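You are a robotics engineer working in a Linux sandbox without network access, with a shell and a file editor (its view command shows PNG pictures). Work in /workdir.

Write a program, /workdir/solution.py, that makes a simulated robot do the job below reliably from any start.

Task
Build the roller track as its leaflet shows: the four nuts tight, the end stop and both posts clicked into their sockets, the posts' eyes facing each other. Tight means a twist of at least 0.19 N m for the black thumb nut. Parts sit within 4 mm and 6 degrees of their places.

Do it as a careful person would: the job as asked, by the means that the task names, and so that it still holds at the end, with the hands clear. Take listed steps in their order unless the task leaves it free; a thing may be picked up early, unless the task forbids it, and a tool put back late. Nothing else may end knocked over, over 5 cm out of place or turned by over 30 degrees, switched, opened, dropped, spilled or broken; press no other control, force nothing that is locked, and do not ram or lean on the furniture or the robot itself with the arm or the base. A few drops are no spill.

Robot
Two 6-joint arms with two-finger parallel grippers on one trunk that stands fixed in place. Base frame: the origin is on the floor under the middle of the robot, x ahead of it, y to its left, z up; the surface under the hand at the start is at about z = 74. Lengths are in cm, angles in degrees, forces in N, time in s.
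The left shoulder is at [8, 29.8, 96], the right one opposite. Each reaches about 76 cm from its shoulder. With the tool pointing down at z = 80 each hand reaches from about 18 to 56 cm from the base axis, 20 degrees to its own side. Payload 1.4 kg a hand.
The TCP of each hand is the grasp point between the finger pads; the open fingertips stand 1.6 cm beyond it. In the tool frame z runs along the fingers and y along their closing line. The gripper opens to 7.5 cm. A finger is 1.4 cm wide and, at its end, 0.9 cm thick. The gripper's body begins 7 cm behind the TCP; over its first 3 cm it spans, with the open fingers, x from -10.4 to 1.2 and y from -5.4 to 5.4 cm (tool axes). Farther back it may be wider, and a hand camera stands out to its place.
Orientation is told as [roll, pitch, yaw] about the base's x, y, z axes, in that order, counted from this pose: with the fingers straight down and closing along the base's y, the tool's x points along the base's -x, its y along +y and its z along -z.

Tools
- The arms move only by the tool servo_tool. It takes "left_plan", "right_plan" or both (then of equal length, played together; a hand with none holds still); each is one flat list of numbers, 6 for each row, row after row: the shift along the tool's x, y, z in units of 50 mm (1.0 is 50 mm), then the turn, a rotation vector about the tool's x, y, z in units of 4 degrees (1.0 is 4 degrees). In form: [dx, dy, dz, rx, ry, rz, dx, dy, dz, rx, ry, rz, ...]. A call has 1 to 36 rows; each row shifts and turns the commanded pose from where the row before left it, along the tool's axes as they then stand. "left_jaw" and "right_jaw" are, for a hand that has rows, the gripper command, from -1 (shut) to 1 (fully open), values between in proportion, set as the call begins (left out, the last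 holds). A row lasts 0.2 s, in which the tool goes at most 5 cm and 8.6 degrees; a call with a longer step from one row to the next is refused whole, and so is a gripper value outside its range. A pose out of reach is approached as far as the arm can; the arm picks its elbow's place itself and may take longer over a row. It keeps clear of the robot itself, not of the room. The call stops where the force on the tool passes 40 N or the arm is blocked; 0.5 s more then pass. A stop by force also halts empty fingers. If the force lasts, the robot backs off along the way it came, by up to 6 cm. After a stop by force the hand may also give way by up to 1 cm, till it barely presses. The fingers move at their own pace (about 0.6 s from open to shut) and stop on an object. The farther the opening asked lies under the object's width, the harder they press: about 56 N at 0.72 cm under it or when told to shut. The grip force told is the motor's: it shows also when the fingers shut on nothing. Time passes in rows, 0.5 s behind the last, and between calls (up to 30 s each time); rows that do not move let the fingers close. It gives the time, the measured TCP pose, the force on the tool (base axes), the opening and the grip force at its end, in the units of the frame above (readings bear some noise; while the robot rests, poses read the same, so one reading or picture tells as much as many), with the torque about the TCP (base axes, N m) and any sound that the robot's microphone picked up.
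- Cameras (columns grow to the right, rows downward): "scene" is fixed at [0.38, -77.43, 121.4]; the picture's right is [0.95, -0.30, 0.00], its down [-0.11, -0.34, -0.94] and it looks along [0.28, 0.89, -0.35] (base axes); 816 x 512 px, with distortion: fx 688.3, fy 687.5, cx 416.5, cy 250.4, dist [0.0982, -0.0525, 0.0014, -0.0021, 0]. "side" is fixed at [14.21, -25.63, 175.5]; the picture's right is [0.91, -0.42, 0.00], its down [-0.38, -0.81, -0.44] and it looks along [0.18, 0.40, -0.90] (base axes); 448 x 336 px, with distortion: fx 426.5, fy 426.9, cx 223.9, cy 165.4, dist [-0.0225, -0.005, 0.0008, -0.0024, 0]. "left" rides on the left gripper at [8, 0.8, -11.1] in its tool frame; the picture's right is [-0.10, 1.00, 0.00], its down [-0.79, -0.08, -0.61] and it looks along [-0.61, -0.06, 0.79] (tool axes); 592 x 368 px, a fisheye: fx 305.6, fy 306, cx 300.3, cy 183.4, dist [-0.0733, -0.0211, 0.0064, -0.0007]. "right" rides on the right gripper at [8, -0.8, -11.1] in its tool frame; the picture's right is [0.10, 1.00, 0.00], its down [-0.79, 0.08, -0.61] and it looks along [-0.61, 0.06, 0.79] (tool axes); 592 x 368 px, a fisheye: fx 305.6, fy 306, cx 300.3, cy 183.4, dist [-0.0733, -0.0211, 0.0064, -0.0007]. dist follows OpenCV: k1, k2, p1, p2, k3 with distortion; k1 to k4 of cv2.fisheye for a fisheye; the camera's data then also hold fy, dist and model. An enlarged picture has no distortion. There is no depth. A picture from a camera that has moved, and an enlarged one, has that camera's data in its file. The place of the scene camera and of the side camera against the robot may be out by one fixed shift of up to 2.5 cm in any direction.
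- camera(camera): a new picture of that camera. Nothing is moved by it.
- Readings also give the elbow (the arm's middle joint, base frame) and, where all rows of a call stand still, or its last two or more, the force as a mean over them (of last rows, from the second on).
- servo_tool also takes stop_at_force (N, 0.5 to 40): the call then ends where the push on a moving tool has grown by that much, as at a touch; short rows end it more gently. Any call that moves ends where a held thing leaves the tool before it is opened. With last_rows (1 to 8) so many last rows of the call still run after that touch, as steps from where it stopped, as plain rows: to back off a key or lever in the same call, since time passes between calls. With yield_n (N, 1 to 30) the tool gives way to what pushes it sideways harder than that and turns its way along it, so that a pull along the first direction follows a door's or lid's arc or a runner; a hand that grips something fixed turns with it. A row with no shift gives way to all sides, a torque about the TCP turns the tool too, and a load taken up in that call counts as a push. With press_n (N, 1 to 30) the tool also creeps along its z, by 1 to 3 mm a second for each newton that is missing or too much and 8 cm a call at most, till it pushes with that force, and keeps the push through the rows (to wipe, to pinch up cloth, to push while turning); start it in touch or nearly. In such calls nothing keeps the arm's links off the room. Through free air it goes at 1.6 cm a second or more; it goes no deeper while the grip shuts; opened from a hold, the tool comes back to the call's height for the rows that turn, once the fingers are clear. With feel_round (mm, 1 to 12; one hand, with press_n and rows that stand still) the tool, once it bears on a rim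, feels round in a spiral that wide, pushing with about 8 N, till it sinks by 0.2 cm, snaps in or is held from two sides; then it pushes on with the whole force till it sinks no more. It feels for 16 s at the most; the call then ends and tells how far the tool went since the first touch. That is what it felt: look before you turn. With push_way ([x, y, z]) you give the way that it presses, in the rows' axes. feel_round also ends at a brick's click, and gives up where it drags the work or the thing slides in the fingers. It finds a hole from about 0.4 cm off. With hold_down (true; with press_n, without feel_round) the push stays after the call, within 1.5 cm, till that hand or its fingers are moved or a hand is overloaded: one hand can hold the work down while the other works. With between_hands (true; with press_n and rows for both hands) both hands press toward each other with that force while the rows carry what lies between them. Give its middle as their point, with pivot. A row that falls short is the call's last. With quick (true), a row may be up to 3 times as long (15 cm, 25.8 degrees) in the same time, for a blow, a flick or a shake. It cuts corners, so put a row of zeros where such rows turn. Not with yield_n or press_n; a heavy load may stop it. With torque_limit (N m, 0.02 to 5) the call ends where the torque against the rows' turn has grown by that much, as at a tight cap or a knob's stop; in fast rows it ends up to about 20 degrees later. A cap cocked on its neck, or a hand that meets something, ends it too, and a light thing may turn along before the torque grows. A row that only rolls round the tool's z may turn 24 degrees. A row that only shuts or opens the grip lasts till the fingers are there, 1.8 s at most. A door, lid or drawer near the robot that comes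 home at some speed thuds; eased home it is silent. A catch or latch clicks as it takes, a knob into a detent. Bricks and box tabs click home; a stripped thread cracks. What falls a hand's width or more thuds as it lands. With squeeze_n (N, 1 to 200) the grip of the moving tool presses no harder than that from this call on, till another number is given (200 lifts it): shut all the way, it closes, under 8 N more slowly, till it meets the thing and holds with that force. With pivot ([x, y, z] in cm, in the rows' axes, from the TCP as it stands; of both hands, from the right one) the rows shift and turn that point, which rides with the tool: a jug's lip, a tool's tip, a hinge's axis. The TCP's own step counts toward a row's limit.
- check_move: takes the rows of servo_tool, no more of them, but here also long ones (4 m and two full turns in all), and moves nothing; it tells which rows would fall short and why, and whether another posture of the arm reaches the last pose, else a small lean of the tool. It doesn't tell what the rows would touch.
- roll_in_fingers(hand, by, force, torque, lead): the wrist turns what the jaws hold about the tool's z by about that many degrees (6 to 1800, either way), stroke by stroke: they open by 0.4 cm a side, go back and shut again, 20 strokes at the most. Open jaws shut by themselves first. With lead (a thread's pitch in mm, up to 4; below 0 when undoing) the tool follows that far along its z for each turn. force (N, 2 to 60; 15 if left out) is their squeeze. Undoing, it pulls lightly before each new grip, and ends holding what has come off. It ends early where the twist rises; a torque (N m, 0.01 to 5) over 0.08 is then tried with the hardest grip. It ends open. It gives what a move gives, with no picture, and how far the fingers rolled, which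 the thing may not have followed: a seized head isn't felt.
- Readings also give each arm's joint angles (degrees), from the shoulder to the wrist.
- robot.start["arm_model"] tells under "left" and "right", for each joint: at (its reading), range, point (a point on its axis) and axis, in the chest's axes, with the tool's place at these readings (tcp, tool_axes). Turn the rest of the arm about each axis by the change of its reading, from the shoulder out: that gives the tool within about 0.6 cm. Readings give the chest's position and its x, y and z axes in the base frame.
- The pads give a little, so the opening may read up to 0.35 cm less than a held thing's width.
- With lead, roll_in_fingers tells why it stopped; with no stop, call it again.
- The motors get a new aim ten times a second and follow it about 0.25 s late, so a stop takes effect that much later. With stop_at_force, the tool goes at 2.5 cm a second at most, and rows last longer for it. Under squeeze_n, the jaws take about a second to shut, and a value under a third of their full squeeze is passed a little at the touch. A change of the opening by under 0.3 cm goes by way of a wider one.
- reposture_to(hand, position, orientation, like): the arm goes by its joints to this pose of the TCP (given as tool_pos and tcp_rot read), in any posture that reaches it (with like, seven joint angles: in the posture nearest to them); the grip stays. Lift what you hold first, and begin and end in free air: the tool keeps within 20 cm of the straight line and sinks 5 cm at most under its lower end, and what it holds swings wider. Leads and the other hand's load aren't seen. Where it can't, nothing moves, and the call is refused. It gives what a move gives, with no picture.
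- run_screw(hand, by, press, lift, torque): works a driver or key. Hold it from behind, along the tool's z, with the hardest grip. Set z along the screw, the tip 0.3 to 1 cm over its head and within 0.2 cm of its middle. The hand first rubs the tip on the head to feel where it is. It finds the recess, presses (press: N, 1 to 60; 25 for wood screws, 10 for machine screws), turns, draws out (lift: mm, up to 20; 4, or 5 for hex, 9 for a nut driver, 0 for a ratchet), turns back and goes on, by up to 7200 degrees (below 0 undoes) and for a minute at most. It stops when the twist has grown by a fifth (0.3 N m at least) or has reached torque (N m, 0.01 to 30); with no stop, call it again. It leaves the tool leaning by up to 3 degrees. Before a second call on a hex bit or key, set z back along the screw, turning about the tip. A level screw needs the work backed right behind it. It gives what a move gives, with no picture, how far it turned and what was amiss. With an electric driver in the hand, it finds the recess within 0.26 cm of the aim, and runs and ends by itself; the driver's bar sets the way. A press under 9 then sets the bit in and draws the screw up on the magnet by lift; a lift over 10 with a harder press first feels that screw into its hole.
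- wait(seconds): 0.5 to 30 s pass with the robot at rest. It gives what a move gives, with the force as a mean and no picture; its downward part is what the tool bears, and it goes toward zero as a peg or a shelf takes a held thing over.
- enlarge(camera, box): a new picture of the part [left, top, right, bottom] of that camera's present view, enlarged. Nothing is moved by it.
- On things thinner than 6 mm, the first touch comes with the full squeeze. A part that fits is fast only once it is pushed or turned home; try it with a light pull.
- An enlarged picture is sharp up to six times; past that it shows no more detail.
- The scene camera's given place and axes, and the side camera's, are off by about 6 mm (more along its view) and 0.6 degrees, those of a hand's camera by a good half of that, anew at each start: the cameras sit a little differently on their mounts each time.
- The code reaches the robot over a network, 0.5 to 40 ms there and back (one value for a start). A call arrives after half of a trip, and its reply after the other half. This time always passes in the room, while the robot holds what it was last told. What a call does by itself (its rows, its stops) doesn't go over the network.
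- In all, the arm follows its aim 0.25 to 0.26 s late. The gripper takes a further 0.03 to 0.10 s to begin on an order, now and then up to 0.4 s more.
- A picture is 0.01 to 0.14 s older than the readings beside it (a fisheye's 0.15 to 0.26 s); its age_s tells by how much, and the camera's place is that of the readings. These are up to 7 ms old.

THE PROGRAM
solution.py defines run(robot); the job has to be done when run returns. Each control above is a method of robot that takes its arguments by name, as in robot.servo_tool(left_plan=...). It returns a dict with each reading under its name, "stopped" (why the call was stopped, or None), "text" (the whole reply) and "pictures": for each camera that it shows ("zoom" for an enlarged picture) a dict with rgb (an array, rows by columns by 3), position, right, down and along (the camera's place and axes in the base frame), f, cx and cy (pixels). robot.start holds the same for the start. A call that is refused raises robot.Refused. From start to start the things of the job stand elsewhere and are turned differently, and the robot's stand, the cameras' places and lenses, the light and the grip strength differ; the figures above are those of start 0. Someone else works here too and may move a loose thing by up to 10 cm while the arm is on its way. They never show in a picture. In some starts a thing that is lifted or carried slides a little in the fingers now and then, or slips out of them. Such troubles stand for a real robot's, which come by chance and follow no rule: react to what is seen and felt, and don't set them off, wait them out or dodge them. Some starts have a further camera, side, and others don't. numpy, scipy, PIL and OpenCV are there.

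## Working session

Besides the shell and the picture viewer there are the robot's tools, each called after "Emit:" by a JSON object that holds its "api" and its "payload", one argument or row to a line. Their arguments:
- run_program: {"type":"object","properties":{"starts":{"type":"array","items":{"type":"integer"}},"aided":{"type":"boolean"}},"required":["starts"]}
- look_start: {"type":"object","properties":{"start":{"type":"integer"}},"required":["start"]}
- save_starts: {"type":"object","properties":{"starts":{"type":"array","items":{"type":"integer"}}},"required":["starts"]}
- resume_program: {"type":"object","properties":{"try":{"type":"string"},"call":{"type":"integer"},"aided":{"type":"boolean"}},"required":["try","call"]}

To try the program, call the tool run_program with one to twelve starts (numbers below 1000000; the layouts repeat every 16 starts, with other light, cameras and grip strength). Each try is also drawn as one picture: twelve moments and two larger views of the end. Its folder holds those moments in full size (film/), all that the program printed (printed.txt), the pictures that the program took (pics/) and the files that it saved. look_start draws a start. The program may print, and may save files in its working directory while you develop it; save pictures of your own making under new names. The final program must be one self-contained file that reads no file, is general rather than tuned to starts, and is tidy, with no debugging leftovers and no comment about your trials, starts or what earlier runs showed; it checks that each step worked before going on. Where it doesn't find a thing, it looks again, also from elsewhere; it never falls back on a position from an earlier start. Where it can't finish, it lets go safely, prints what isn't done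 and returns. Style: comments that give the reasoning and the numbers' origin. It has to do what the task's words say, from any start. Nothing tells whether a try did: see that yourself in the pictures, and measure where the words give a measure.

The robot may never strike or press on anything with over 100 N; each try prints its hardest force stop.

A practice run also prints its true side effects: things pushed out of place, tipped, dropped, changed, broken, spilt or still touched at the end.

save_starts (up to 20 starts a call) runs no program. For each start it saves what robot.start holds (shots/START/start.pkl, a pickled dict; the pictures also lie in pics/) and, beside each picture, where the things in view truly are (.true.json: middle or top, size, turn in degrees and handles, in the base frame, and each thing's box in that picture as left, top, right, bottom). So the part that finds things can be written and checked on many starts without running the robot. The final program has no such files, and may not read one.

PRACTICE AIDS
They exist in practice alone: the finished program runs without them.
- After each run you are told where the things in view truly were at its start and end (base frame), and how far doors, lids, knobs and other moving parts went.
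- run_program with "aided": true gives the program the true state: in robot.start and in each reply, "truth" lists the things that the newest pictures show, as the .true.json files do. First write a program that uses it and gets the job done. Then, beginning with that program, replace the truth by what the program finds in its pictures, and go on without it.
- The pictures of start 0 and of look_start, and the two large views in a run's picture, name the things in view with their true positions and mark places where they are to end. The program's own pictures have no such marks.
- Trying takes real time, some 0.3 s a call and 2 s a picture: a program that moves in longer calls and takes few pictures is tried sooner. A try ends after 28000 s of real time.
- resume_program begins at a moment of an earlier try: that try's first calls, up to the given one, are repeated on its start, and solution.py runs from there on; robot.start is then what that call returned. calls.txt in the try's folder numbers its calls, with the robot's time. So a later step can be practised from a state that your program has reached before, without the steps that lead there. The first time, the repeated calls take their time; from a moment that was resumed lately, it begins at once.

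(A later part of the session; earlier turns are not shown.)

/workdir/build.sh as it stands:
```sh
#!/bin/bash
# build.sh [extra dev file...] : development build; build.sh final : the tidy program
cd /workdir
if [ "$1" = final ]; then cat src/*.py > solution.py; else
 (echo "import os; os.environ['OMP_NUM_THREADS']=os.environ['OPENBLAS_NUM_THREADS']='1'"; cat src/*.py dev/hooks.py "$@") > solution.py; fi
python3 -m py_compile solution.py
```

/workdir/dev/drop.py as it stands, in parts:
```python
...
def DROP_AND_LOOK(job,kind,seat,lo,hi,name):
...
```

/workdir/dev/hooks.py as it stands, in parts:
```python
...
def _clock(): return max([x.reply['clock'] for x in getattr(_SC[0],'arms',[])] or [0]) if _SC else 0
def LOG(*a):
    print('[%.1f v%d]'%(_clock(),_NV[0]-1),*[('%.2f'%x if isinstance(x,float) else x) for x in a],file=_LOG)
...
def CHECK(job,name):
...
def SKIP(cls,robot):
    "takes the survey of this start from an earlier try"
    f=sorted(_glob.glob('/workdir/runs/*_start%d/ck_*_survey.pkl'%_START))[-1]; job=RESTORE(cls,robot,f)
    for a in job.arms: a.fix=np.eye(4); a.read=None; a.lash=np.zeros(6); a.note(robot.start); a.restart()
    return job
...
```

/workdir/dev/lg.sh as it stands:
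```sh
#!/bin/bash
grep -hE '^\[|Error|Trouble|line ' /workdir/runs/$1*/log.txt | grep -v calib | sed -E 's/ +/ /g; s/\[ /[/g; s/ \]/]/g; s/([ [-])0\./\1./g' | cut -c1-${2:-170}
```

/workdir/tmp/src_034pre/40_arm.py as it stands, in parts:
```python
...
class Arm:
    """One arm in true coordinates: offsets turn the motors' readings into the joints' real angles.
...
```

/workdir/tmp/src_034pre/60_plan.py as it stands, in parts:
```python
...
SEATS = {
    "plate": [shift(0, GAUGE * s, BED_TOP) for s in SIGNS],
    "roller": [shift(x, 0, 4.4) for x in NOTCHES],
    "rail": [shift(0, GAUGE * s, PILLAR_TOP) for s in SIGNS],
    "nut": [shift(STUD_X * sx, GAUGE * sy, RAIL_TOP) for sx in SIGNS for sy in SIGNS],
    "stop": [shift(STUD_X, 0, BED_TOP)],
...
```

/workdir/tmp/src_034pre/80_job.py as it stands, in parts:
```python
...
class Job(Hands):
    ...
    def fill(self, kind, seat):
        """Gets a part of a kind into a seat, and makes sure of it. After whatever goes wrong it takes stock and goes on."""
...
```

```bash
cd /workdir; grep -c "take over" runs/034*/log.txt; dev/lg.sh 034_start62 200 | grep -v "miss\|locate\|watch\|off"; echo; dev/lg.sh 034_start71 200 | grep -v "miss\|locate\|watch\|off"
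```

```text
runs/034_start60/log.txt:0
runs/034_start61/log.txt:0
runs/034_start62/log.txt:0
runs/034_start63/log.txt:2
runs/034_start64/log.txt:0
runs/034_start65/log.txt:2
runs/034_start66/log.txt:2
runs/034_start67/log.txt:0
runs/034_start68/log.txt:2
runs/034_start69/log.txt:2
runs/034_start71/log.txt:2
runs/034_start72/log.txt:0
[.0 v-1] PLAN plate left .51 [56.47 26.91 77.1] [. . 3.9] tilt 0 lean 5 0 -5 0 
[18.8 v1] down [-.06 -.01 .1 .08 -.16 -.16] [.5 .2 .8]
[20.7 v1] shut .56 51.90 [-.06 -.08 .12 .28 -.19 -.05]
[22.3 v2] grip [. .02 -.02 .17 -.04 .05] [.79 305.] or [. .03 -.06 .22 -.32 .03] [.8 311.]
[25.0 v2] DROP plate [53.79 25.68 88.62] [-1.44 9.74 14.62]
[26.5 v2] TROUBLE the plate slipped out of the fingers thud
[26.5 v2] CHECK trouble cpu 6
[33.6 v4] plate 164.25 .58 584 [162, 163, 164] [53.67 23.92 76.12] 73.62
[33.6 v4] SOUGHT plate [53.67 23.92 76.12] 73.62
[33.6 v4] PLAN plate left 8.41 [53.67 23.92 76.12] [5.07 -.45 2.46] tilt 70 lean 11 70 -20 0 
[74.2 v6] down [.14 .32 -.34 -.69 .83 -.12] [-2.2 -.7 21.5]
[76.5 v6] shut .59 52.30 [-.1 -.54 .08 1.46 .44 -.58]
[76.5 v6] TROUBLE the plate is not rightly between the fingers, which shut to .6 cm thud
[79.6 v6] CHECK trouble cpu 45
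[87.4 v8] plate 140.43 .55 557 [138, 138, 139] [52.97 24.33 76.43] 68.72
[87.4 v8] SOUGHT plate [52.97 24.33 76.43] 68.72
[87.4 v8] PLAN plate left 5.90 [52.97 24.33 76.43] [-5.4 . 3.9] tilt 6 lean 59 6 -10 0 
[136.7 v11] down [.07 .94 -.46 -2.18 .18 2.19] [-5.3 2.6 3.2]
[136.7 v11] TROUBLE the hand does not get down to the plate thud
[140.4 v11] CHECK trouble cpu 78
[140.4 v11] TROUBLE the plate cannot be brought to its seat from where it seems to be thud
[147.4 v11] CHECK trouble cpu 82
[156.9 v13] plate 187.96 .64 549 [186, 187, 188] [53.25 24.32 76.12] 70.80
[156.9 v13] SOUGHT plate [53.25 24.32 76.12] 70.80
[156.9 v13] PLAN plate left 7.48 [53.25 24.32 76.12] [1.8 -.01 2.3] tilt 70 lean 2 70 -20 0 
[197.7 v15] down [.24 .27 -.39 -.54 1.03 -.25] [-.5 1.7 23.5]
[199.8 v15] shut .55 51.60 [.32 .1 -.07 .2 1.89 -1.]
[199.8 v15] TROUBLE the plate is not rightly between the fingers, which shut to .6 cm thud
[202.3 v15] CHECK trouble cpu 116
[202.3 v15] Traceback (most recent call last):
 File "solution.py", line 2477, in run
 File "solution.py", line 2310, in fill
 raise Trouble("a %s could not be put in" % kind)
<run_path>.Trouble: a plate could not be put in

[.0 v-1] PLAN plate left .00 [45.15 18.34 77.1] [. . 3.9] tilt 0 lean 0 0 0 0 
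[18.9 v1] down [.01 -.04 -.06 .26 .08 .01] [-1.7 .1 1.3]
[20.8 v1] shut .58 55.00 [.02 -.09 .01 .09 .04 -.05]
[22.4 v2] grip [. .07 . .1 -.07 -.05] [.8 280.] or [. .07 -.02 .12 -.5 -.09] [.81 278.]
[26.2 v2] DROP plate [38.16 17.31 88.66] [1.68 5.96 14.66]
[27.7 v2] TROUBLE the plate slipped out of the fingers thud
[27.7 v2] CHECK trouble cpu 6
[34.4 v4] plate 221.86 .69 572 [221, 222, 222] [39.27 14.56 75.57] 86.94
[34.4 v4] SOUGHT plate [39.27 14.56 75.57] 86.94
[34.4 v4] PLAN plate left 5.52 [39.27 14.56 75.57] [5.07 .87 2.3] tilt 90 lean 12 90 0 0 
[75.2 v6] down [.11 -.01 -.27 -.21 .36 .53] [-3.8 3.8 17.4]
[77.1 v6] shut 4.50 54.80 [-.17 -.29 -.21 .18 -.16 .24]
[78.6 v7] grip [.01 .01 .08 .05 -.31 1.29] [.74 477.] or [.01 .03 .2 .51 .26 1.13] [.81 474.]
[89.3 v8] take over right [-.03 -.41 -.36 -2.83 1.65 -.95] .78 361
[94.7 v8] shut .49 4.50 [-.01 .14 .04 -.24 -.16 .01] [.4 -2. -.1] [.8 .3 -1.4]
[103.6 v9] take over left [-.08 .4 .59 -.61 -.91 .37] .76 358
[108.9 v9] shut .58 .49 [.07 -.15 -.1 .53 .14 -.01] [-1.3 1. .7] [.3 1.1 -.8]
[112.6 v10] grip [-.02 .07 -.02 -.06 .02 -.01] [.57 297.] or [-.27 .05 .19 -.15 -1.2 .06] [.78 277.]
[123.1 v12] grip [.1 .05 .39 .08 .62 .04] [.79 269. .71 164.] or [.1 .05 .42 .05 1.04 .03] [.78 269. .77 169.]
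[129.8 v14] grip [. .05 .02 -.06 .24 -.06] [.79 268. .69 167.] or [-. .05 .02 -.04 .25 -.05] [.79 270. .69 163.]
[132.4 v14] landed [-.05 -.02 4.28 -.05 -.02 3.92] [-1.7 1.7 -.2] .00
[132.4 v16] grip [-.01 .05 -.03 -.06 -.01 -.09] [.75 270. .69 152.] or [-.01 .05 -.03 -.06 -. -.09] [.74 265. .69 151.]
[132.4 v16] peck 0 0 [-.04 -. 4.32 -.04 .02 3.96] [-1.7 1.7 -.2] 
[136.5 v18] grip [. .06 . -.05 .26 -.09] [.86 216. .62 65.] or [.01 .06 -. -.03 .29 -.07] [.83 234. .61 68.]
[136.5 v18] lowered [-.08 -.01 .03 -.08 -.03 -.04] [-.3 -.6 1.9] None
[140.7 v19] placed plate [-.06 -.04 .01 -.16 . -.05] .82 233 .08
[140.7 v19] CHECK plate0 cpu 50
[140.7 v19] PLAN plate left .00 [50.47 18.35 77.06] [. . 3.9] tilt 0 lean 0 0 0 0 
[154.8 v21] down [.01 -.05 -.02 -.05 .23 -.] [-1.3 .5 .3]
[156.7 v21] shut .55 54.90 [.01 -.07 -.02 -.01 .24 -.04]
[158.2 v22] grip [.03 .16 . -.01 -.04 .14] [.36 280.] or [.03 .15 .92 -.13 -6.45 -.32] [.63 263.]
[163.0 v22] DROP plate [34.67 15.75 89.93] [2.7 2.1 15.84]
[164.6 v22] TROUBLE the plate slipped out of the fingers 
[164.6 v22] CHECK trouble cpu 51
[170.4 v24] plate 258.71 .70 640 [258, 258, 258] [25.68 13.54 75.71] 85.80
[170.4 v24] SOUGHT plate [25.68 13.54 75.71] 85.80
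[170.4 v24] TROUBLE the plate cannot be brought to its seat from where it seems to be 
[170.4 v24] CHECK trouble cpu 85
[207.8 v26] plate 165.00 .64 485 [162, 164, 164] [25.7 13.52 75.77] 85.33
[207.8 v26] SOUGHT plate [25.7 13.52 75.77] 85.33
[207.8 v26] TROUBLE the plate cannot be brought to its seat from where it seems to be 
[207.8 v26] CHECK trouble cpu 113
[242.4 v28] plate 188.70 .68 503 [180, 180, 187] [25.68 13.54 75.65] 81.36
[242.4 v28] SOUGHT plate [25.68 13.54 75.65] 81.36
[242.4 v28] TROUBLE the plate cannot be brought to its seat from where it seems to be 
[242.4 v28] CHECK trouble cpu 148
[279.1 v30] plate 221.77 .75 494 [220, 221, 222] [25.7 13.6 75.69] 84.37
[279.1 v30] SOUGHT plate [25.7 13.6 75.69] 84.37
[279.1 v30] TROUBLE the plate cannot be brought to its seat from where it seems to be 
[279.1 v30] CHECK trouble cpu 183
[279.1 v30] Traceback (most recent call last):
 File "solution.py", line 2477, in run
 File "solution.py", line 2310, in fill
 raise Trouble("a %s could not be put in" % kind)
<run_path>.Trouble: a plate could not be put in
```

```bash
cd /workdir/dev; cat w.py; python3 w.py 034/62:3,5,6,7,11 034/71:23 -s 0.7
```

```text
from off import *
# w.py run:idx ... : views from several runs, with things as known at that time
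a=sys.argv[1:]; sc=.66; bare='-b' in a; a=[x for x in a if x!='-b']
if '-s' in a: i=a.index('-s'); sc=float(a[i+1]); del a[i:i+2]
ims=[]
for x in a:
    r,i=x.split(':'); r=r.replace('/','_start')
    for v in load(r,list(map(int,i.split(',')))): ims.append(draw(v,[] if bare else v.things,sc,label='%s %d'%(r[-2:],v.index)))
tile(ims,2 if len(ims)<5 else 3 if len(ims)<10 else 4)
```

View /workdir/tmp/m.png

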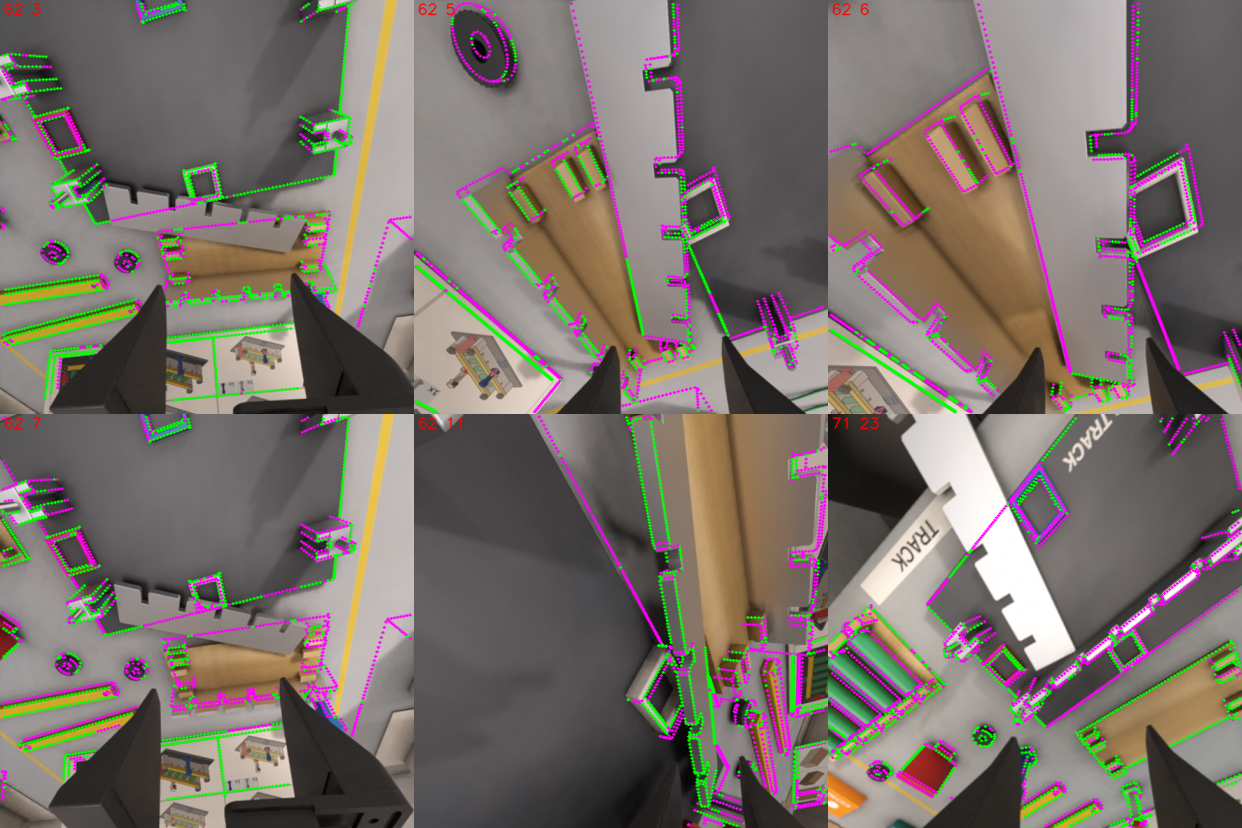

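```bash
cd /workdir; cat > dev/e22.py <<'E'
_an2=Arm.note
def _capped(self,reply):
    _an2(self,reply)
    if reply['clock']>720: raise RuntimeError('practice cap')
Arm.note=_capped
def run(robot):
    try:
        job=SKIP(Job,robot)
        for kind in ('plate','roller','rail'):
            for seat in SEATS[kind]: job.fill(kind,seat)
        CHECK(job,'rails')
        for k in range(4):
            if _clock()<660:
                try: DROP_AND_LOOK(job,'nut',SEATS['nut'][k],4,18,'n'+'abcd'[k])
                except Trouble as t: LOG('TROUBLE',t)
    except Exception: LOG(_tb.format_exc())
E
./build.sh dev/drop.py dev/e22.py; grep -H "CHECK rail8\|CHECK survey" runs/032*/log.txt | awk '{print $1,$4}' | paste - - 
```

```text
runs/032_start60/log.txt:[127.0 survey	runs/032_start60/log.txt:[579.3 rail8
runs/032_start61/log.txt:[129.3 survey	runs/032_start61/log.txt:[733.5 rail8
runs/032_start62/log.txt:[141.2 survey	runs/032_start63/log.txt:[132.0 survey
runs/032_start63/log.txt:[671.8 rail8	runs/032_start64/log.txt:[135.0 survey
runs/032_start64/log.txt:[593.8 rail8	runs/032_start65/log.txt:[134.1 survey
runs/032_start65/log.txt:[971.9 rail8	runs/032_start66/log.txt:[126.8 survey
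runs/032_start66/log.txt:[517.4 rail8	runs/032_start67/log.txt:[118.4 survey
runs/032_start67/log.txt:[598.3 rail8	runs/032_start68/log.txt:[132.4 survey
runs/032_start68/log.txt:[647.4 rail8	runs/032_start69/log.txt:[130.9 survey
runs/032_start69/log.txt:[930.3 rail8	runs/032_start71/log.txt:[121.7 survey
runs/032_start71/log.txt:[700.9 rail8	runs/032_start72/log.txt:[128.0 survey
runs/032_start72/log.txt:[669.8 rail8	
```

```bash
cd /workdir; sed -i 's/>720/>780/; s/<660/<720/' dev/e22.py; ./build.sh dev/drop.py dev/e22.py
```

```text
(no output)
```

Emit:
{"api": "run_program", "payload": {
  "starts": [60,61,62,63,64,66,67,68,71,72]
}}

```text
start 60: the program ran to its end; ended at 640 s after 354 calls; force stops 0; side effects: none; picture: runs/035_start60/film.png
truly, at the start (base frame, cm): track bed middle [32.6, 13.9, 77.9], turned -88.0 degrees; notched side plate middle [48.6, 20.2, 77.1], turned -72.0 degrees; guide rail middle [52.9, -6.2, 74.6], turned -88.0 degrees; notched side plate middle [53.6, 21.8, 77.1], turned -72.0 degrees; guide rail middle [57.6, -15.4, 74.6], turned -93.0 degrees; track roller middle [27.9, -3.7, 76.0], turned -88.0 degrees; track roller middle [28.1, -7.3, 76.0], turned -88.0 degrees; track roller middle [28.2, -10.9, 76.0], turned -88.0 degrees; track roller middle [28.3, -14.5, 76.0], turned -88.0 degrees; track roller middle [28.4, -18.1, 76.0], turned -88.0 degrees; black thumb nut middle [47.4, -11.1, 74.7], turned -150.0 degrees; black thumb nut middle [36.7, -12.3, 74.7], turned -108.0 degrees; black thumb nut middle [45.3, 5.6, 74.7], turned -164.0 degrees; black thumb nut middle [42.5, -22.5, 74.7], turned -87.0 degrees; light sender middle [48.2, -6.1, 78.2], turned -102.0 degrees; reflector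 post middle [42.1, -7.2, 78.2], turned 137.0 degrees
truly, at the end (base frame, cm): track bed middle [32.6, 13.9, 77.9], turned -88.0 degrees; notched side plate middle [36.2, 14.1, 77.3], turned -88.0 degrees; guide rail middle [36.1, 14.0, 80.2], turned -88.0 degrees; notched side plate middle [29.0, 13.8, 77.3], turned -88.0 degrees; guide rail middle [28.9, 13.8, 80.2], turned -88.0 degrees; track roller middle [32.3, 21.2, 78.4], turned -88.0 degrees; track roller middle [32.3, 17.6, 78.4], turned -88.0 degrees; track roller middle [32.5, 14.0, 78.4], turned -88.0 degrees; track roller middle [32.7, 10.4, 78.4], turned -88.0 degrees; track roller middle [32.6, 6.7, 78.4], turned -88.0 degrees; black thumb nut middle [38.4, -8.0, 74.7], turned 0.0 degrees; black thumb nut middle [35.8, 24.8, 82.1], turned -158.0 degrees; black thumb nut middle [31.4, -0.4, 75.2], turned -75.0 degrees; black thumb nut middle [33.4, 23.1, 76.2], turned -54.0 degrees; light sender middle [48.2, -6.1, 78.2], turned -102.0 degrees; reflector post middle [42.2, -7.3, 78.2], turned 143.0 degrees
Trouble: the rail does not show where it was

start 61: the program ran to its end; ended at 731 s after 402 calls; force stops 0; side effects: none; picture: runs/035_start61/film.png
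truly, at the start (base frame, cm): track bed middle [30.4, 8.3, 77.9], turned -90.0 degrees; notched side plate middle [42.0, 17.1, 77.1], turned -91.0 degrees; guide rail middle [52.2, -17.0, 74.6], turned -83.0 degrees; notched side plate middle [47.2, 17.0, 77.1], turned -91.0 degrees; guide rail middle [57.8, -13.9, 74.6], turned -90.0 degrees; track roller middle [28.2, -9.7, 76.0], turned -90.0 degrees; track roller middle [28.2, -13.3, 76.0], turned -90.0 degrees; track roller middle [28.2, -16.9, 76.0], turned -90.0 degrees; track roller middle [28.2, -20.5, 76.0], turned -90.0 degrees; track roller middle [28.2, -24.1, 76.0], turned -90.0 degrees; black thumb nut middle [55.9, 6.8, 74.7], turned -2.0 degrees; black thumb nut middle [38.8, -7.8, 74.7], turned 50.0 degrees; black thumb nut middle [44.2, -28.9, 74.7], turned 64.0 degrees; black thumb nut middle [27.2, -29.7, 74.7], turned 50.0 degrees; light sender middle [55.6, 14.1, 78.2], turned 48.0 degrees; reflector post middle [37.3, -29.0, 78.2], turned 59.0 degrees
truly, at the end (base frame, cm): track bed middle [30.4, 8.3, 77.9], turned -90.0 degrees; notched side plate middle [34.0, 8.4, 77.3], turned 90.0 degrees; guide rail middle [34.0, 8.4, 80.2], turned -90.0 degrees; notched side plate middle [26.8, 8.5, 77.3], turned 90.0 degrees; guide rail middle [26.8, 8.3, 80.2], turned 89.0 degrees; track roller middle [30.4, 15.7, 78.4], turned -90.0 degrees; track roller middle [30.3, 12.0, 78.4], turned 90.0 degrees; track roller middle [30.2, 8.5, 78.4], turned 90.0 degrees; track roller middle [30.2, 4.8, 78.4], turned 89.0 degrees; track roller middle [30.2, 1.3, 78.4], turned -90.0 degrees; black thumb nut middle [26.7, -2.4, 82.1], turned 45.0 degrees; black thumb nut middle [47.9, -5.9, 75.2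], turned 131.0 degrees; black thumb nut middle [-13.6, 19.4, 5.3], turned -157.0 degrees; black thumb nut middle [37.0, 24.0, 74.7], turned 0.0 degrees; light sender middle [55.6, 14.1, 78.2], turned 48.0 degrees; reflector post middle [37.3, -29.0, 78.2], turned 59.0 degrees

start 62: the program ran to its end; ended at 723 s after 419 calls; force stops 0; side effects: none; picture: runs/035_start62/film.png
truly, at the start (base frame, cm): track bed middle [43.9, 24.3, 77.9], turned -89.0 degrees; notched side plate middle [56.4, 27.2, 77.1], turned -94.0 degrees; guide rail middle [59.6, -3.0, 74.6], turned -90.0 degrees; notched side plate middle [61.5, 26.8, 77.1], turned -94.0 degrees; guide rail middle [66.0, -0.2, 74.6], turned -83.0 degrees; track roller middle [39.3, 6.5, 76.0], turned -90.0 degrees; track roller middle [39.3, 2.9, 76.0], turned -90.0 degrees; track roller middle [39.3, -0.7, 76.0], turned -90.0 degrees; track roller middle [39.3, -4.3, 76.0], turned -90.0 degrees; track roller middle [39.3, -7.9, 76.0], turned -90.0 degrees; black thumb nut middle [57.3, 13.1, 74.7], turned -77.0 degrees; black thumb nut middle [39.7, -13.6, 74.7], turned -155.0 degrees; black thumb nut middle [47.3, -11.8, 74.7], turned -28.0 degrees; black thumb nut middle [54.6, 5.4, 74.7], turned -145.0 degrees; light sender middle [66.9, 36.2, 78.2], turned -24.0 degrees; reflector post middle [47.1, -4.4, 78.2], turned -9.0 degrees
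truly, at the end (base frame, cm): track bed middle [43.9, 24.3, 77.9], turned -89.0 degrees; notched side plate middle [47.5, 24.5, 77.3], turned 91.0 degrees; guide rail middle [47.5, 24.5, 80.2], turned -89.0 degrees; notched side plate middle [40.3, 24.3, 77.3], turned 91.0 degrees; guide rail middle [40.4, 24.3, 80.2], turned -89.0 degrees; track roller middle [43.9, 31.6, 78.4], turned -89.0 degrees; track roller middle [43.8, 28.0, 78.4], turned -89.0 degrees; track roller middle [43.8, 24.3, 78.4], turned -89.0 degrees; track roller middle [43.8, 20.8, 78.4], turned -89.0 degrees; track roller middle [44.0, 17.2, 78.4], turned -89.0 degrees; black thumb nut middle [47.7, 13.6, 82.1], turned -162.0 degrees; black thumb nut middle [52.9, 22.7, 74.9], turned -111.0 degrees; black thumb nut middle [43.7, 34.5, 76.2], turned 37.0 degrees; black thumb nut middle [40.5, 13.5, 82.1], turned 80.0 degrees; light sender middle [66.9, 36.2, 78.2], turned -24.0 degrees; reflector post middle [47.1, -4.4, 78.2], turned -9.0 degrees

start 63: the program ran to its end; ended at 747 s after 460 calls; force stops 0; side effects: none; picture: runs/035_start63/film.png
truly, at the start (base frame, cm): track bed middle [32.3, 15.2, 77.9], turned -100.0 degrees; notched side plate middle [46.2, 19.2, 77.1], turned -92.0 degrees; guide rail middle [52.7, -6.3, 74.6], turned -91.0 degrees; notched side plate middle [51.4, 19.0, 77.1], turned -92.0 degrees; guide rail middle [56.3, -5.0, 74.6], turned -91.0 degrees; track roller middle [31.7, -3.7, 76.0], turned -92.0 degrees; track roller middle [31.6, -7.3, 76.0], turned -92.0 degrees; track roller middle [31.5, -10.9, 76.0], turned -92.0 degrees; track roller middle [31.3, -14.4, 76.0], turned -92.0 degrees; track roller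 middle [31.2, -18.0, 76.0], turned -92.0 degrees; black thumb nut middle [48.3, 4.7, 74.7], turned -152.0 degrees; black thumb nut middle [42.8, -3.7, 74.7], turned 118.0 degrees; black thumb nut middle [46.0, -16.4, 74.7], turned 139.0 degrees; black thumb nut middle [35.5, -24.8, 74.7], turned -46.0 degrees; light sender middle [56.9, 10.5, 78.2], turned -100.0 degrees; reflector post middle [26.8, -24.1, 78.2], turned -86.0 degrees
truly, at the end (base frame, cm): track bed middle [32.3, 15.2, 77.9], turned -100.0 degrees; notched side plate middle [35.9, 14.5, 77.3], turned 80.0 degrees; guide rail middle [35.8, 14.5, 80.2], turned -100.0 degrees; notched side plate middle [28.8, 15.8, 77.3], turned 80.0 degrees; guide rail middle [28.8, 15.8, 80.2], turned -100.0 degrees; track roller middle [33.6, 22.3, 78.4], turned -100.0 degrees; track roller middle [32.9, 18.7, 78.4], turned -100.0 degrees; track roller middle [32.2, 15.2, 78.4], turned -101.0 degrees; track roller middle [31.6, 11.7, 78.4], turned -100.0 degrees; track roller middle [31.0, 8.1, 78.4], turned -100.0 degrees; black thumb nut middle [33.9, 3.9, 82.1], turned -116.0 degrees; black thumb nut middle [42.8, -3.7, 74.7], turned 118.0 degrees; black thumb nut middle [46.0, -16.4, 74.7], turned 139.0 degrees; black thumb nut middle [35.5, -24.8, 74.7], turned -46.0 degrees; light sender middle [56.9, 10.5, 78.2], turned -100.0 degrees; reflector post middle [26.8, -24.1, 78.2], turned -86.0 degrees
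Trouble: the rail does not go in

start 64: the program ran to its end; ended at 276 s after 48 calls; force stops 0; side effects: none; picture: runs/035_start64/film.png
truly, at the start (base frame, cm): track bed middle [31.3, 27.6, 77.9], turned -95.0 degrees; notched side plate middle [50.4, 30.6, 77.1], turned -111.0 degrees; guide rail middle [50.0, -5.5, 74.6], turned -90.0 degrees; notched side plate middle [55.3, 28.8, 77.1], turned -111.0 degrees; guide rail middle [57.3, 5.8, 74.6], turned -96.0 degrees; track roller middle [29.3, 6.4, 76.0], turned -90.0 degrees; track roller middle [29.3, 2.8, 76.0], turned -90.0 degrees; track roller middle [29.3, -0.8, 76.0], turned -90.0 degrees; track roller middle [29.3, -4.4, 76.0], turned -90.0 degrees; track roller middle [29.3, -8.0, 76.0], turned -90.0 degrees; black thumb nut middle [39.8, 8.9, 74.7], turned 82.0 degrees; black thumb nut middle [39.9, -10.7, 74.7], turned -100.0 degrees; black thumb nut middle [21.8, -5.5, 74.7], turned -131.0 degrees; black thumb nut middle [42.1, -16.2, 74.7], turned -91.0 degrees; light sender middle [45.4, 6.0, 78.2], turned 102.0 degrees; reflector post middle [43.0, -2.4, 78.2], turned -102.0 degrees
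truly, at the end (base frame, cm): track bed middle [31.3, 27.6, 77.9], turned -95.0 degrees; notched side plate middle [53.8, 30.0, 76.4], turned -111.0 degrees; guide rail middle [50.0, -5.5, 74.6], turned -90.0 degrees; notched side plate middle [55.7, 28.7, 77.1], turned -111.0 degrees; guide rail middle [57.3, 5.8, 74.6], turned -96.0 degrees; track roller middle [29.3, 6.4, 76.0], turned -90.0 degrees; track roller middle [29.3, 2.8, 76.0], turned -90.0 degrees; track roller middle [29.3, -0.8, 76.0], turned -90.0 degrees; track roller middle [29.3, -4.4, 76.0], turned -90.0 degrees; track roller middle [29.3, -8.0, 76.0], turned -90.0 degrees; black thumb nut middle [39.8, 8.9, 74.7], turned 82.0 degrees; black thumb nut middle [39.9, -10.7, 74.7], turned -100.0 degrees; black thumb nut middle [21.8, -5.5, 74.7], turned -131.0 degrees; black thumb nut middle [42.1, -16.2, 74.7], turned -91.0 degrees; light sender middle [45.4, 6.0, 78.2], turned 102.0 degrees; reflector post middle [43.0, -2.4, 78.2], turned -102.0 degrees
Trouble: the plate slipped out of the fingers
Trouble: the plate does not show where it was
Trouble: not found: plate

start 66: the program ran to its end; ended at 575 s after 356 calls; force stops 0; side effects: none; picture: runs/035_start66/film.png
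truly, at the start (base frame, cm): track bed middle [33.9, 32.3, 77.9], turned -95.0 degrees; notched side plate middle [46.7, 31.0, 77.1], turned -90.0 degrees; guide rail middle [53.2, 2.1, 74.6], turned 93.0 degrees; notched side plate middle [51.9, 31.0, 77.1], turned -90.0 degrees; guide rail middle [58.2, 8.5, 74.6], turned -87.0 degrees; track roller middle [31.1, 12.6, 76.0], turned -91.0 degrees; track roller middle [31.1, 9.0, 76.0], turned -91.0 degrees; track roller middle [31.1, 5.4, 76.0], turned -91.0 degrees; track roller middle [31.0, 1.8, 76.0], turned -91.0 degrees; track roller middle [31.0, -1.8, 76.0], turned -91.0 degrees; black thumb nut middle [57.1, 28.2, 74.7], turned 37.0 degrees; black thumb nut middle [50.3, 44.9, 74.7], turned 158.0 degrees; black thumb nut middle [45.5, 4.1, 74.7], turned 36.0 degrees; black thumb nut middle [33.3, -7.6, 74.7], turned 103.0 degrees; light sender middle [56.7, 23.6, 78.2], turned 83.0 degrees; reflector post middle [42.4, 14.3, 78.2], turned -72.0 degrees
truly, at the end (base frame, cm): track bed middle [33.9, 32.3, 77.9], turned -95.0 degrees; notched side plate middle [37.4, 32.1, 77.3], turned 85.0 degrees; guide rail middle [37.4, 32.0, 80.2], turned -95.0 degrees; notched side plate middle [30.2, 32.7, 77.3], turned 85.0 degrees; guide rail middle [30.3, 32.6, 80.2], turned -95.0 degrees; track roller middle [34.4, 39.6, 78.4], turned -95.0 degrees; track roller middle [34.0, 36.0, 78.4], turned -95.0 degrees; track roller middle [33.7, 32.3, 78.4], turned -95.0 degrees; track roller middle [33.4, 28.8, 78.4], turned -95.0 degrees; track roller middle [33.1, 25.2, 78.4], turned -95.0 degrees; black thumb nut middle [33.6, 43.2, 75.7], turned 122.0 degrees; black thumb nut middle [32.9, 21.1, 76.1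], turned 162.0 degrees; black thumb nut middle [38.4, 42.7, 82.1], turned 119.0 degrees; black thumb nut middle [29.4, 21.8, 82.1], turned 161.0 degrees; light sender middle [56.7, 23.6, 78.2], turned 83.0 degrees; reflector post middle [42.4, 14.3, 78.2], turned -72.0 degrees

start 67: the program ran to its end; ended at 751 s after 392 calls; force stops 0; side effects: none; picture: runs/035_start67/film.png
truly, at the start (base frame, cm): track bed middle [34.3, 36.5, 77.9], turned 91.0 degrees; notched side plate middle [50.2, 37.5, 77.1], turned -108.0 degrees; guide rail middle [50.5, -10.6, 74.6], turned -2.0 degrees; notched side plate middle [55.1, 35.9, 77.1], turned -108.0 degrees; guide rail middle [54.7, 6.8, 74.6], turned 120.0 degrees; track roller middle [29.8, 12.2, 76.0], turned -93.0 degrees; track roller middle [29.7, 8.6, 76.0], turned -93.0 degrees; track roller middle [29.5, 5.0, 76.0], turned -93.0 degrees; track roller middle [29.3, 1.4, 76.0], turned -93.0 degrees; track roller middle [29.2, -2.2, 76.0], turned -93.0 degrees; black thumb nut middle [58.4, 21.6, 74.7], turned 124.0 degrees; black thumb nut middle [20.4, 5.2, 74.7], turned -171.0 degrees; black thumb nut middle [22.4, 22.5, 74.7], turned -41.0 degrees; black thumb nut middle [22.5, -11.8, 74.7], turned -129.0 degrees; light sender middle [32.5, 19.0, 78.2], turned -160.0 degrees; reflector post middle [44.0, 20.0, 78.2], turned -4.0 degrees
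truly, at the end (base frame, cm): track bed middle [34.3, 36.5, 77.9], turned 91.0 degrees; notched side plate middle [30.7, 36.3, 77.3], turned -89.0 degrees; guide rail middle [37.8, 36.5, 80.2], turned 91.0 degrees; notched side plate middle [37.9, 36.5, 77.3], turned -89.0 degrees; guide rail middle [30.7, 36.3, 80.2], turned -89.0 degrees; track roller middle [34.4, 29.2, 78.4], turned -89.0 degrees; track roller middle [34.2, 32.8, 78.4], turned -89.0 degrees; track roller middle [34.2, 36.4, 78.4], turned -88.0 degrees; track roller middle [34.1, 40.0, 78.4], turned -89.0 degrees; track roller middle [34.1, 43.7, 78.4], turned -89.0 degrees; black thumb nut middle [46.6, 47.2, 74.7], turned -39.0 degrees; black thumb nut middle [38.1, 25.8, 82.1], turned -66.0 degrees; black thumb nut middle [39.1, 52.4, 74.7], turned -21.0 degrees; black thumb nut middle [28.9, 29.6, 75.7], turned -178.0 degrees; light sender middle [32.5, 19.0, 78.2], turned -160.0 degrees; reflector post middle [44.0, 20.0, 78.2], turned -4.0 degrees
Trouble: the plate slipped out of the fingers
Trouble: the rail slipped out of the fingers

start 68: the program ran to its end; ended at 747 s after 417 calls; force stops 0; side effects: track nut1 on the floor; picture: runs/035_start68/film.png
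truly, at the start (base frame, cm): track bed middle [44.6, 27.1, 77.9], turned -90.0 degrees; notched side plate middle [59.2, 30.0, 77.1], turned -92.0 degrees; guide rail middle [62.9, 1.6, 74.6], turned -85.0 degrees; notched side plate middle [64.4, 29.8, 77.1], turned -92.0 degrees; guide rail middle [67.2, 1.0, 74.6], turned -90.0 degrees; track roller middle [42.4, 5.8, 76.0], turned -96.0 degrees; track roller middle [42.1, 2.2, 76.0], turned -96.0 degrees; track roller middle [41.7, -1.3, 76.0], turned -96.0 degrees; track roller middle [41.4, -4.9, 76.0], turned -96.0 degrees; track roller middle [41.0, -8.5, 76.0], turned -96.0 degrees; black thumb nut middle [32.0, 19.3, 74.7], turned 167.0 degrees; black thumb nut middle [31.9, -9.8, 74.7], turned -114.0 degrees; black thumb nut middle [55.5, 8.7, 74.7], turned -49.0 degrees; black thumb nut middle [45.4, -14.8, 74.7], turned -33.0 degrees; light sender middle [53.6, -7.6, 78.2], turned -113.0 degrees; reflector post middle [35.8, -14.8, 78.2], turned 65.0 degrees
truly, at the end (base frame, cm): track bed middle [44.6, 27.1, 77.9], turned -90.0 degrees; notched side plate middle [48.2, 27.1, 77.3], turned 90.0 degrees; guide rail middle [48.2, 27.0, 80.2], turned -90.0 degrees; notched side plate middle [41.0, 27.1, 77.3], turned 90.0 degrees; guide rail middle [41.0, 27.0, 80.2], turned 90.0 degrees; track roller middle [44.6, 34.2, 78.4], turned -90.0 degrees; track roller middle [44.6, 30.7, 78.4], turned -90.0 degrees; track roller middle [44.4, 27.1, 78.4], turned -90.0 degrees; track roller middle [44.4, 23.5, 78.4], turned -90.0 degrees; track roller middle [44.5, 19.8, 78.4], turned -90.0 degrees; black thumb nut middle [33.3, 19.6, 74.7], turned -120.0 degrees; black thumb nut middle [21.3, 15.5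, 0.7], turned 5.0 degrees; black thumb nut middle [45.7, 37.4, 75.7], turned -16.0 degrees; black thumb nut middle [44.2, 47.2, 74.7], turned -130.0 degrees; light sender middle [53.6, -7.6, 78.2], turned -113.0 degrees; reflector post middle [35.8, -14.8, 78.2], turned 65.0 degrees
Trouble: the rail slipped out of the fingers

start 71: the program ran to its end; ended at 782 s after 390 calls; force stops 0; side effects: track nut1 is still touched; picture: runs/035_start71/film.png
truly, at the start (base frame, cm): track bed middle [32.1, 19.2, 77.9], turned -85.0 degrees; notched side plate middle [45.1, 19.0, 77.1], turned -88.0 degrees; guide rail middle [52.2, -9.0, 74.6], turned -83.0 degrees; notched side plate middle [50.3, 19.2, 77.1], turned -88.0 degrees; guide rail middle [58.2, -6.2, 74.6], turned -84.0 degrees; track roller middle [26.8, -1.4, 76.0], turned -92.0 degrees; track roller middle [26.7, -5.0, 76.0], turned -92.0 degrees; track roller middle [26.6, -8.6, 76.0], turned -92.0 degrees; track roller middle [26.5, -12.2, 76.0], turned -92.0 degrees; track roller middle [26.3, -15.8, 76.0], turned -92.0 degrees; black thumb nut middle [55.9, 30.0, 74.7], turned -93.0 degrees; black thumb nut middle [38.1, 0.0, 74.7], turned -168.0 degrees; black thumb nut middle [34.6, -16.8, 74.7], turned 29.0 degrees; black thumb nut middle [45.3, -13.1, 74.7], turned 173.0 degrees; light sender middle [43.4, 2.0, 78.2], turned 156.0 degrees; reflector post middle [57.0, 11.5, 78.2], turned -95.0 degrees
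truly, at the end (base frame, cm): track bed middle [32.1, 19.2, 77.9], turned -85.0 degrees; notched side plate middle [35.6, 19.6, 77.3], turned 95.0 degrees; guide rail middle [35.6, 19.4, 80.2], turned 95.0 degrees; notched side plate middle [28.4, 18.9, 77.3], turned 95.0 degrees; guide rail middle [28.4, 18.9, 80.2], turned 95.0 degrees; track roller middle [31.3, 26.4, 78.4], turned -85.0 degrees; track roller middle [31.9, 19.3, 78.4], turned -85.0 degrees; track roller middle [32.2, 15.7, 78.4], turned 95.0 degrees; track roller middle [32.6, 12.1, 78.4], turned -85.0 degrees; track roller middle [31.6, 22.8, 78.4], turned 95.0 degrees; black thumb nut middle [33.8, 7.5, 76.5], turned -31.0 degrees; black thumb nut middle [27.5, 29.5, 83.1], turned 58.0 degrees; black thumb nut middle [31.1, 11.5, 76.2], turned -15.0 degrees; black thumb nut middle [30.8, 26.2, 75.7], turned -20.0 degrees; light sender middle [55.8, 26.3, 78.2], turned 15.0 degrees; reflector post middle [57.0, 11.5, 78.2], turned -95.0 degrees

start 72: the program ran to its end; ended at 748 s after 441 calls; force stops 0; side effects: none; picture: runs/035_start72/film.png
truly, at the start (base frame, cm): track bed middle [29.9, 24.7, 77.9], turned -88.0 degrees; notched side plate middle [42.4, 25.9, 77.1], turned -93.0 degrees; guide rail middle [46.3, 0.7, 74.6], turned -89.0 degrees; notched side plate middle [47.5, 25.6, 77.1], turned -93.0 degrees; guide rail middle [53.7, -0.8, 74.6], turned -92.0 degrees; track roller middle [22.7, 6.2, 76.0], turned -93.0 degrees; track roller middle [22.5, 2.6, 76.0], turned -93.0 degrees; track roller middle [22.3, -0.9, 76.0], turned -93.0 degrees; track roller middle [22.1, -4.5, 76.0], turned -93.0 degrees; track roller middle [21.9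, -8.1, 76.0], turned -93.0 degrees; black thumb nut middle [34.4, -11.3, 74.7], turned 138.0 degrees; black thumb nut middle [49.0, -17.6, 74.7], turned -68.0 degrees; black thumb nut middle [53.3, 26.2, 74.7], turned 145.0 degrees; black thumb nut middle [39.9, -1.7, 74.7], turned -27.0 degrees; light sender middle [33.9, -6.3, 78.2], turned -126.0 degrees; reflector post middle [33.6, 8.1, 78.2], turned 8.0 degrees
truly, at the end (base frame, cm): track bed middle [29.9, 24.7, 77.9], turned -88.0 degrees; notched side plate middle [33.5, 25.0, 77.3], turned 92.0 degrees; guide rail middle [33.5, 24.9, 80.2], turned -88.0 degrees; notched side plate middle [26.3, 24.7, 77.3], turned 92.0 degrees; guide rail middle [26.4, 24.6, 80.2], turned 92.0 degrees; track roller middle [29.5, 32.0, 78.4], turned -88.0 degrees; track roller middle [29.6, 28.5, 78.4], turned -88.0 degrees; track roller middle [29.7, 24.8, 78.4], turned -88.0 degrees; track roller middle [29.9, 21.3, 78.4], turned -88.0 degrees; track roller middle [30.0, 17.7, 78.4], turned -88.0 degrees; black thumb nut middle [34.4, -11.3, 74.7], turned 138.0 degrees; black thumb nut middle [49.0, -17.6, 74.7], turned -68.0 degrees; black thumb nut middle [35.9, 22.5, 75.9], turned 139.0 degrees; black thumb nut middle [37.0, 7.1, 74.7], turned 41.0 degrees; light sender middle [31.9, 7.9, 78.2], turned -90.0 degrees; reflector post middle [39.6, 6.2, 78.2], turned 45.0 degrees
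Trouble: the rail does not go in
```

```bash
cd /workdir; dev/lg.sh 035_start64 200 | grep -v "miss\|watch\|off"; echo; grep -h "DROP\|VIEWS\|no drop" runs/035*/log.txt | cut -c1-120
```

```text
[.0 v-1] PLAN plate left .00 [50.67 30.45 77.1] [. . 3.9] tilt 0 lean 0 0 0 0 
[8.7 v0] locate rack [.17 -.04 .11 -.03 -.37 .18] .79 736
[8.7 v0] locate plate [. -. . -. -. -.01] .76 276
[11.5 v1] locate rack [.01 -.1 .03 -.01 -.07 -.1] .75 726
[11.5 v1] locate plate [. -. . -. -. -.01] .71 284
[13.2 v1] down [. -.09 -.06 .28 .02 .09] [-1.5 -.2 1.]
[15.2 v1] shut .60 56.10 [. -.08 .07 .11 .1 .12]
[16.7 v2] grip [. -.01 .01 .05 -.1 -.11] [.81 274.] or [-. -.01 . .04 -.62 -.14] [.82 273.]
[19.5 v2] TROUBLE the plate slipped out of the fingers 
[19.5 v2] CHECK trouble cpu 6
[26.1 v4] plate 27.49 .68 295 [23, 24, 27] [54.11 29.94 76.8] 55.29
[61.9 v6] plate 39.60 .51 393 [33, 33, 40] [51.91 23.23 76.08] 72.88
[95.6 v8] plate 114.02 .47 655 [44, 59, 70] [39.74 27.76 76.38] 8.60
[95.6 v8] SOUGHT plate [39.74 27.76 76.38] 8.60
[95.6 v8] PLAN plate left .72 [39.74 27.76 76.38] [1.8 -. 3.9] tilt 0 lean 9 0 0 0 
[127.5 v9] locate plate [-.22 .49 -.32 2.37 -.04 -.] .55 361
[130.0 v10] locate plate [-.15 -.07 .09 .35 .01 -.44] .25 420
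[130.0 v10] TROUBLE the plate does not show where it was 
[133.3 v10] CHECK trouble cpu 89
[141.6 v12] plate 45.50 .60 237 [28, 33, 41] [54.11 29.89 76.4] 52.21
[175.7 v14] plate 46.34 .57 383 [41, 42, 42] [55.39 33.27 76.7] 52.36
[211.3 v16] plate 27.61 .50 141 [22, 25, 28] [23.08 33.16 74.86] 86.32
[240.6 v18] plate 31.44 .52 363 [16, 22, 31] [39.55 27.26 73.55] 12.01
[276.0 v20] plate 40.29 .38 480 [10, 12, 18] [36.8 24.52 76.14] 85.03
[276.0 v20] TROUBLE not found: plate 
[276.0 v20] CHECK trouble cpu 219
[276.0 v20] Traceback (most recent call last):
 File "solution.py", line 2475, in run
 File "solution.py", line 2310, in fill
 raise Trouble("a %s could not be put in" % kind)
<run_path>.Trouble: a plate could not be put in

[466.6 v118] DROP nut [36.51  3.38 83.23] [10.93  3.33  9.1 ]
[478.0 v120] VIEWS na [119, 120]
[519.2 v128] DROP nut [29.86  3.78 83.  ] [10.85 -3.15  8.43]
[536.7 v130] VIEWS nb [129, 130]
[576.2 v141] no drop
[621.0 v149] DROP nut [28.82 24.53 84.02] [-10.71  -3.44   9.01]
[639.7 v151] VIEWS nd [150, 151]
[529.5 v114] DROP nut [34.34 -2.52 83.16] [11.01  3.92  8.89]
[540.9 v116] VIEWS na [115, 116]
[580.9 v125] DROP nut [26.89 -2.58 83.44] [10.88 -3.52  8.93]
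[599.6 v127] VIEWS nb [126, 127]
[628.1 v134] DROP nut [34.77 19.29 83.44] [-10.66   4.11   8.86]
[645.8 v136] VIEWS nc [135, 136]
[719.3 v148] DROP nut [26.8  18.75 82.82] [-10.85  -4.07   8.87]
[731.0 v150] VIEWS nd [149, 150]
[595.0 v139] DROP nut [47.78 13.09 83.81] [10.76  3.57  9.82]
[609.8 v141] VIEWS na [140, 141]
[638.2 v149] DROP nut [40.4  12.95 82.95] [10.88 -3.89  8.92]
[650.0 v151] VIEWS nb [150, 151]
[672.0 v154] DROP nut [49.42 20.62 87.43] [ 3.34  5.14 13.6 ]
[680.4 v156] VIEWS nc [155, 156]
[709.0 v163] DROP nut [40.65 35.08 83.1 ] [-10.76  -3.51   9.1 ]
[722.8 v165] VIEWS nd [164, 165]
[733.6 v166] DROP nut [33.85  4.   83.41] [10.69  3.63  9.18]
[746.6 v168] VIEWS na [167, 168]
[435.7 v114] DROP nut [36.16 21.08 82.37] [10.75  2.96  8.39]
[448.0 v116] VIEWS na [115, 116]
[475.7 v123] DROP nut [29.69 21.61 82.91] [10.76 -3.62  9.05]
[489.4 v125] VIEWS nb [124, 125]
[518.5 v132] DROP nut [38.82 42.93 82.98] [-10.64   3.72   9.03]
[531.6 v134] VIEWS nc [133, 134]
[563.5 v141] DROP nut [31.9  43.56 82.27] [-10.74  -3.2    8.37]
[575.5 v143] VIEWS nd [142, 143]
[522.7 v124] DROP nut [30.88 47.38 82.78] [10.74  3.24  8.82]
[534.4 v126] VIEWS na [125, 126]
[575.2 v133] DROP nut [38.08 47.6  82.92] [10.88 -4.08  8.85]
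[586.9 v135] VIEWS nb [134, 135]
[679.4 v145] DROP nut [30.72 25.83 84.02] [-10.58   3.82  10.16]
[694.3 v147] VIEWS nc [146, 147]
[735.8 v152] DROP nut [38.04 25.62 83.76] [-10.87  -3.47   9.86]
[750.8 v154] VIEWS nd [153, 154]
[569.9 v123] DROP nut [33.43 18.96 88.07] [  7.96 -11.01  14.09]
[577.6 v125] VIEWS na [124, 125]
[607.2 v130] DROP nut [40.78 15.96 84.1 ] [10.82 -3.75 10.18]
[622.2 v132] VIEWS nb [131, 132]
[651.6 v139] DROP nut [47.72 37.33 82.98] [-10.8    3.18   8.92]
[664.8 v141] VIEWS nc [140, 141]
[732.0 v151] DROP nut [41.09 37.57 84.15] [-11.17  -3.46  10.24]
[746.9 v153] VIEWS nd [152, 153]
[575.3 v124] DROP nut [36.36  7.91 83.13] [10.74  3.19  8.86]
[586.7 v126] VIEWS na [125, 126]
[627.3 v133] DROP nut [29.91  7.71 83.78] [10.9  -3.24  9.06]
[644.6 v135] VIEWS nb [134, 135]
[678.7 v142] DROP nut [34.4  29.26 82.76] [-10.82   3.06   8.82]
[691.3 v144] VIEWS nc [143, 144]
    try: DROP_AND_LOOK(job,'nut',SEATS['nut'][k],4,18,'n'+'abcd'[k])
  File "solution.py", line 2456, in DROP_AND_LOOK
[710.8 v167] DROP nut [37.18  6.94 87.93] [17.97  6.53 13.93]
[718.8 v169] VIEWS na [168, 169]
[739.9 v172] DROP nut [40.46 20.64 88.86] [ 4.38 10.22 14.98]
[747.9 v174] VIEWS nb [173, 174]
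```

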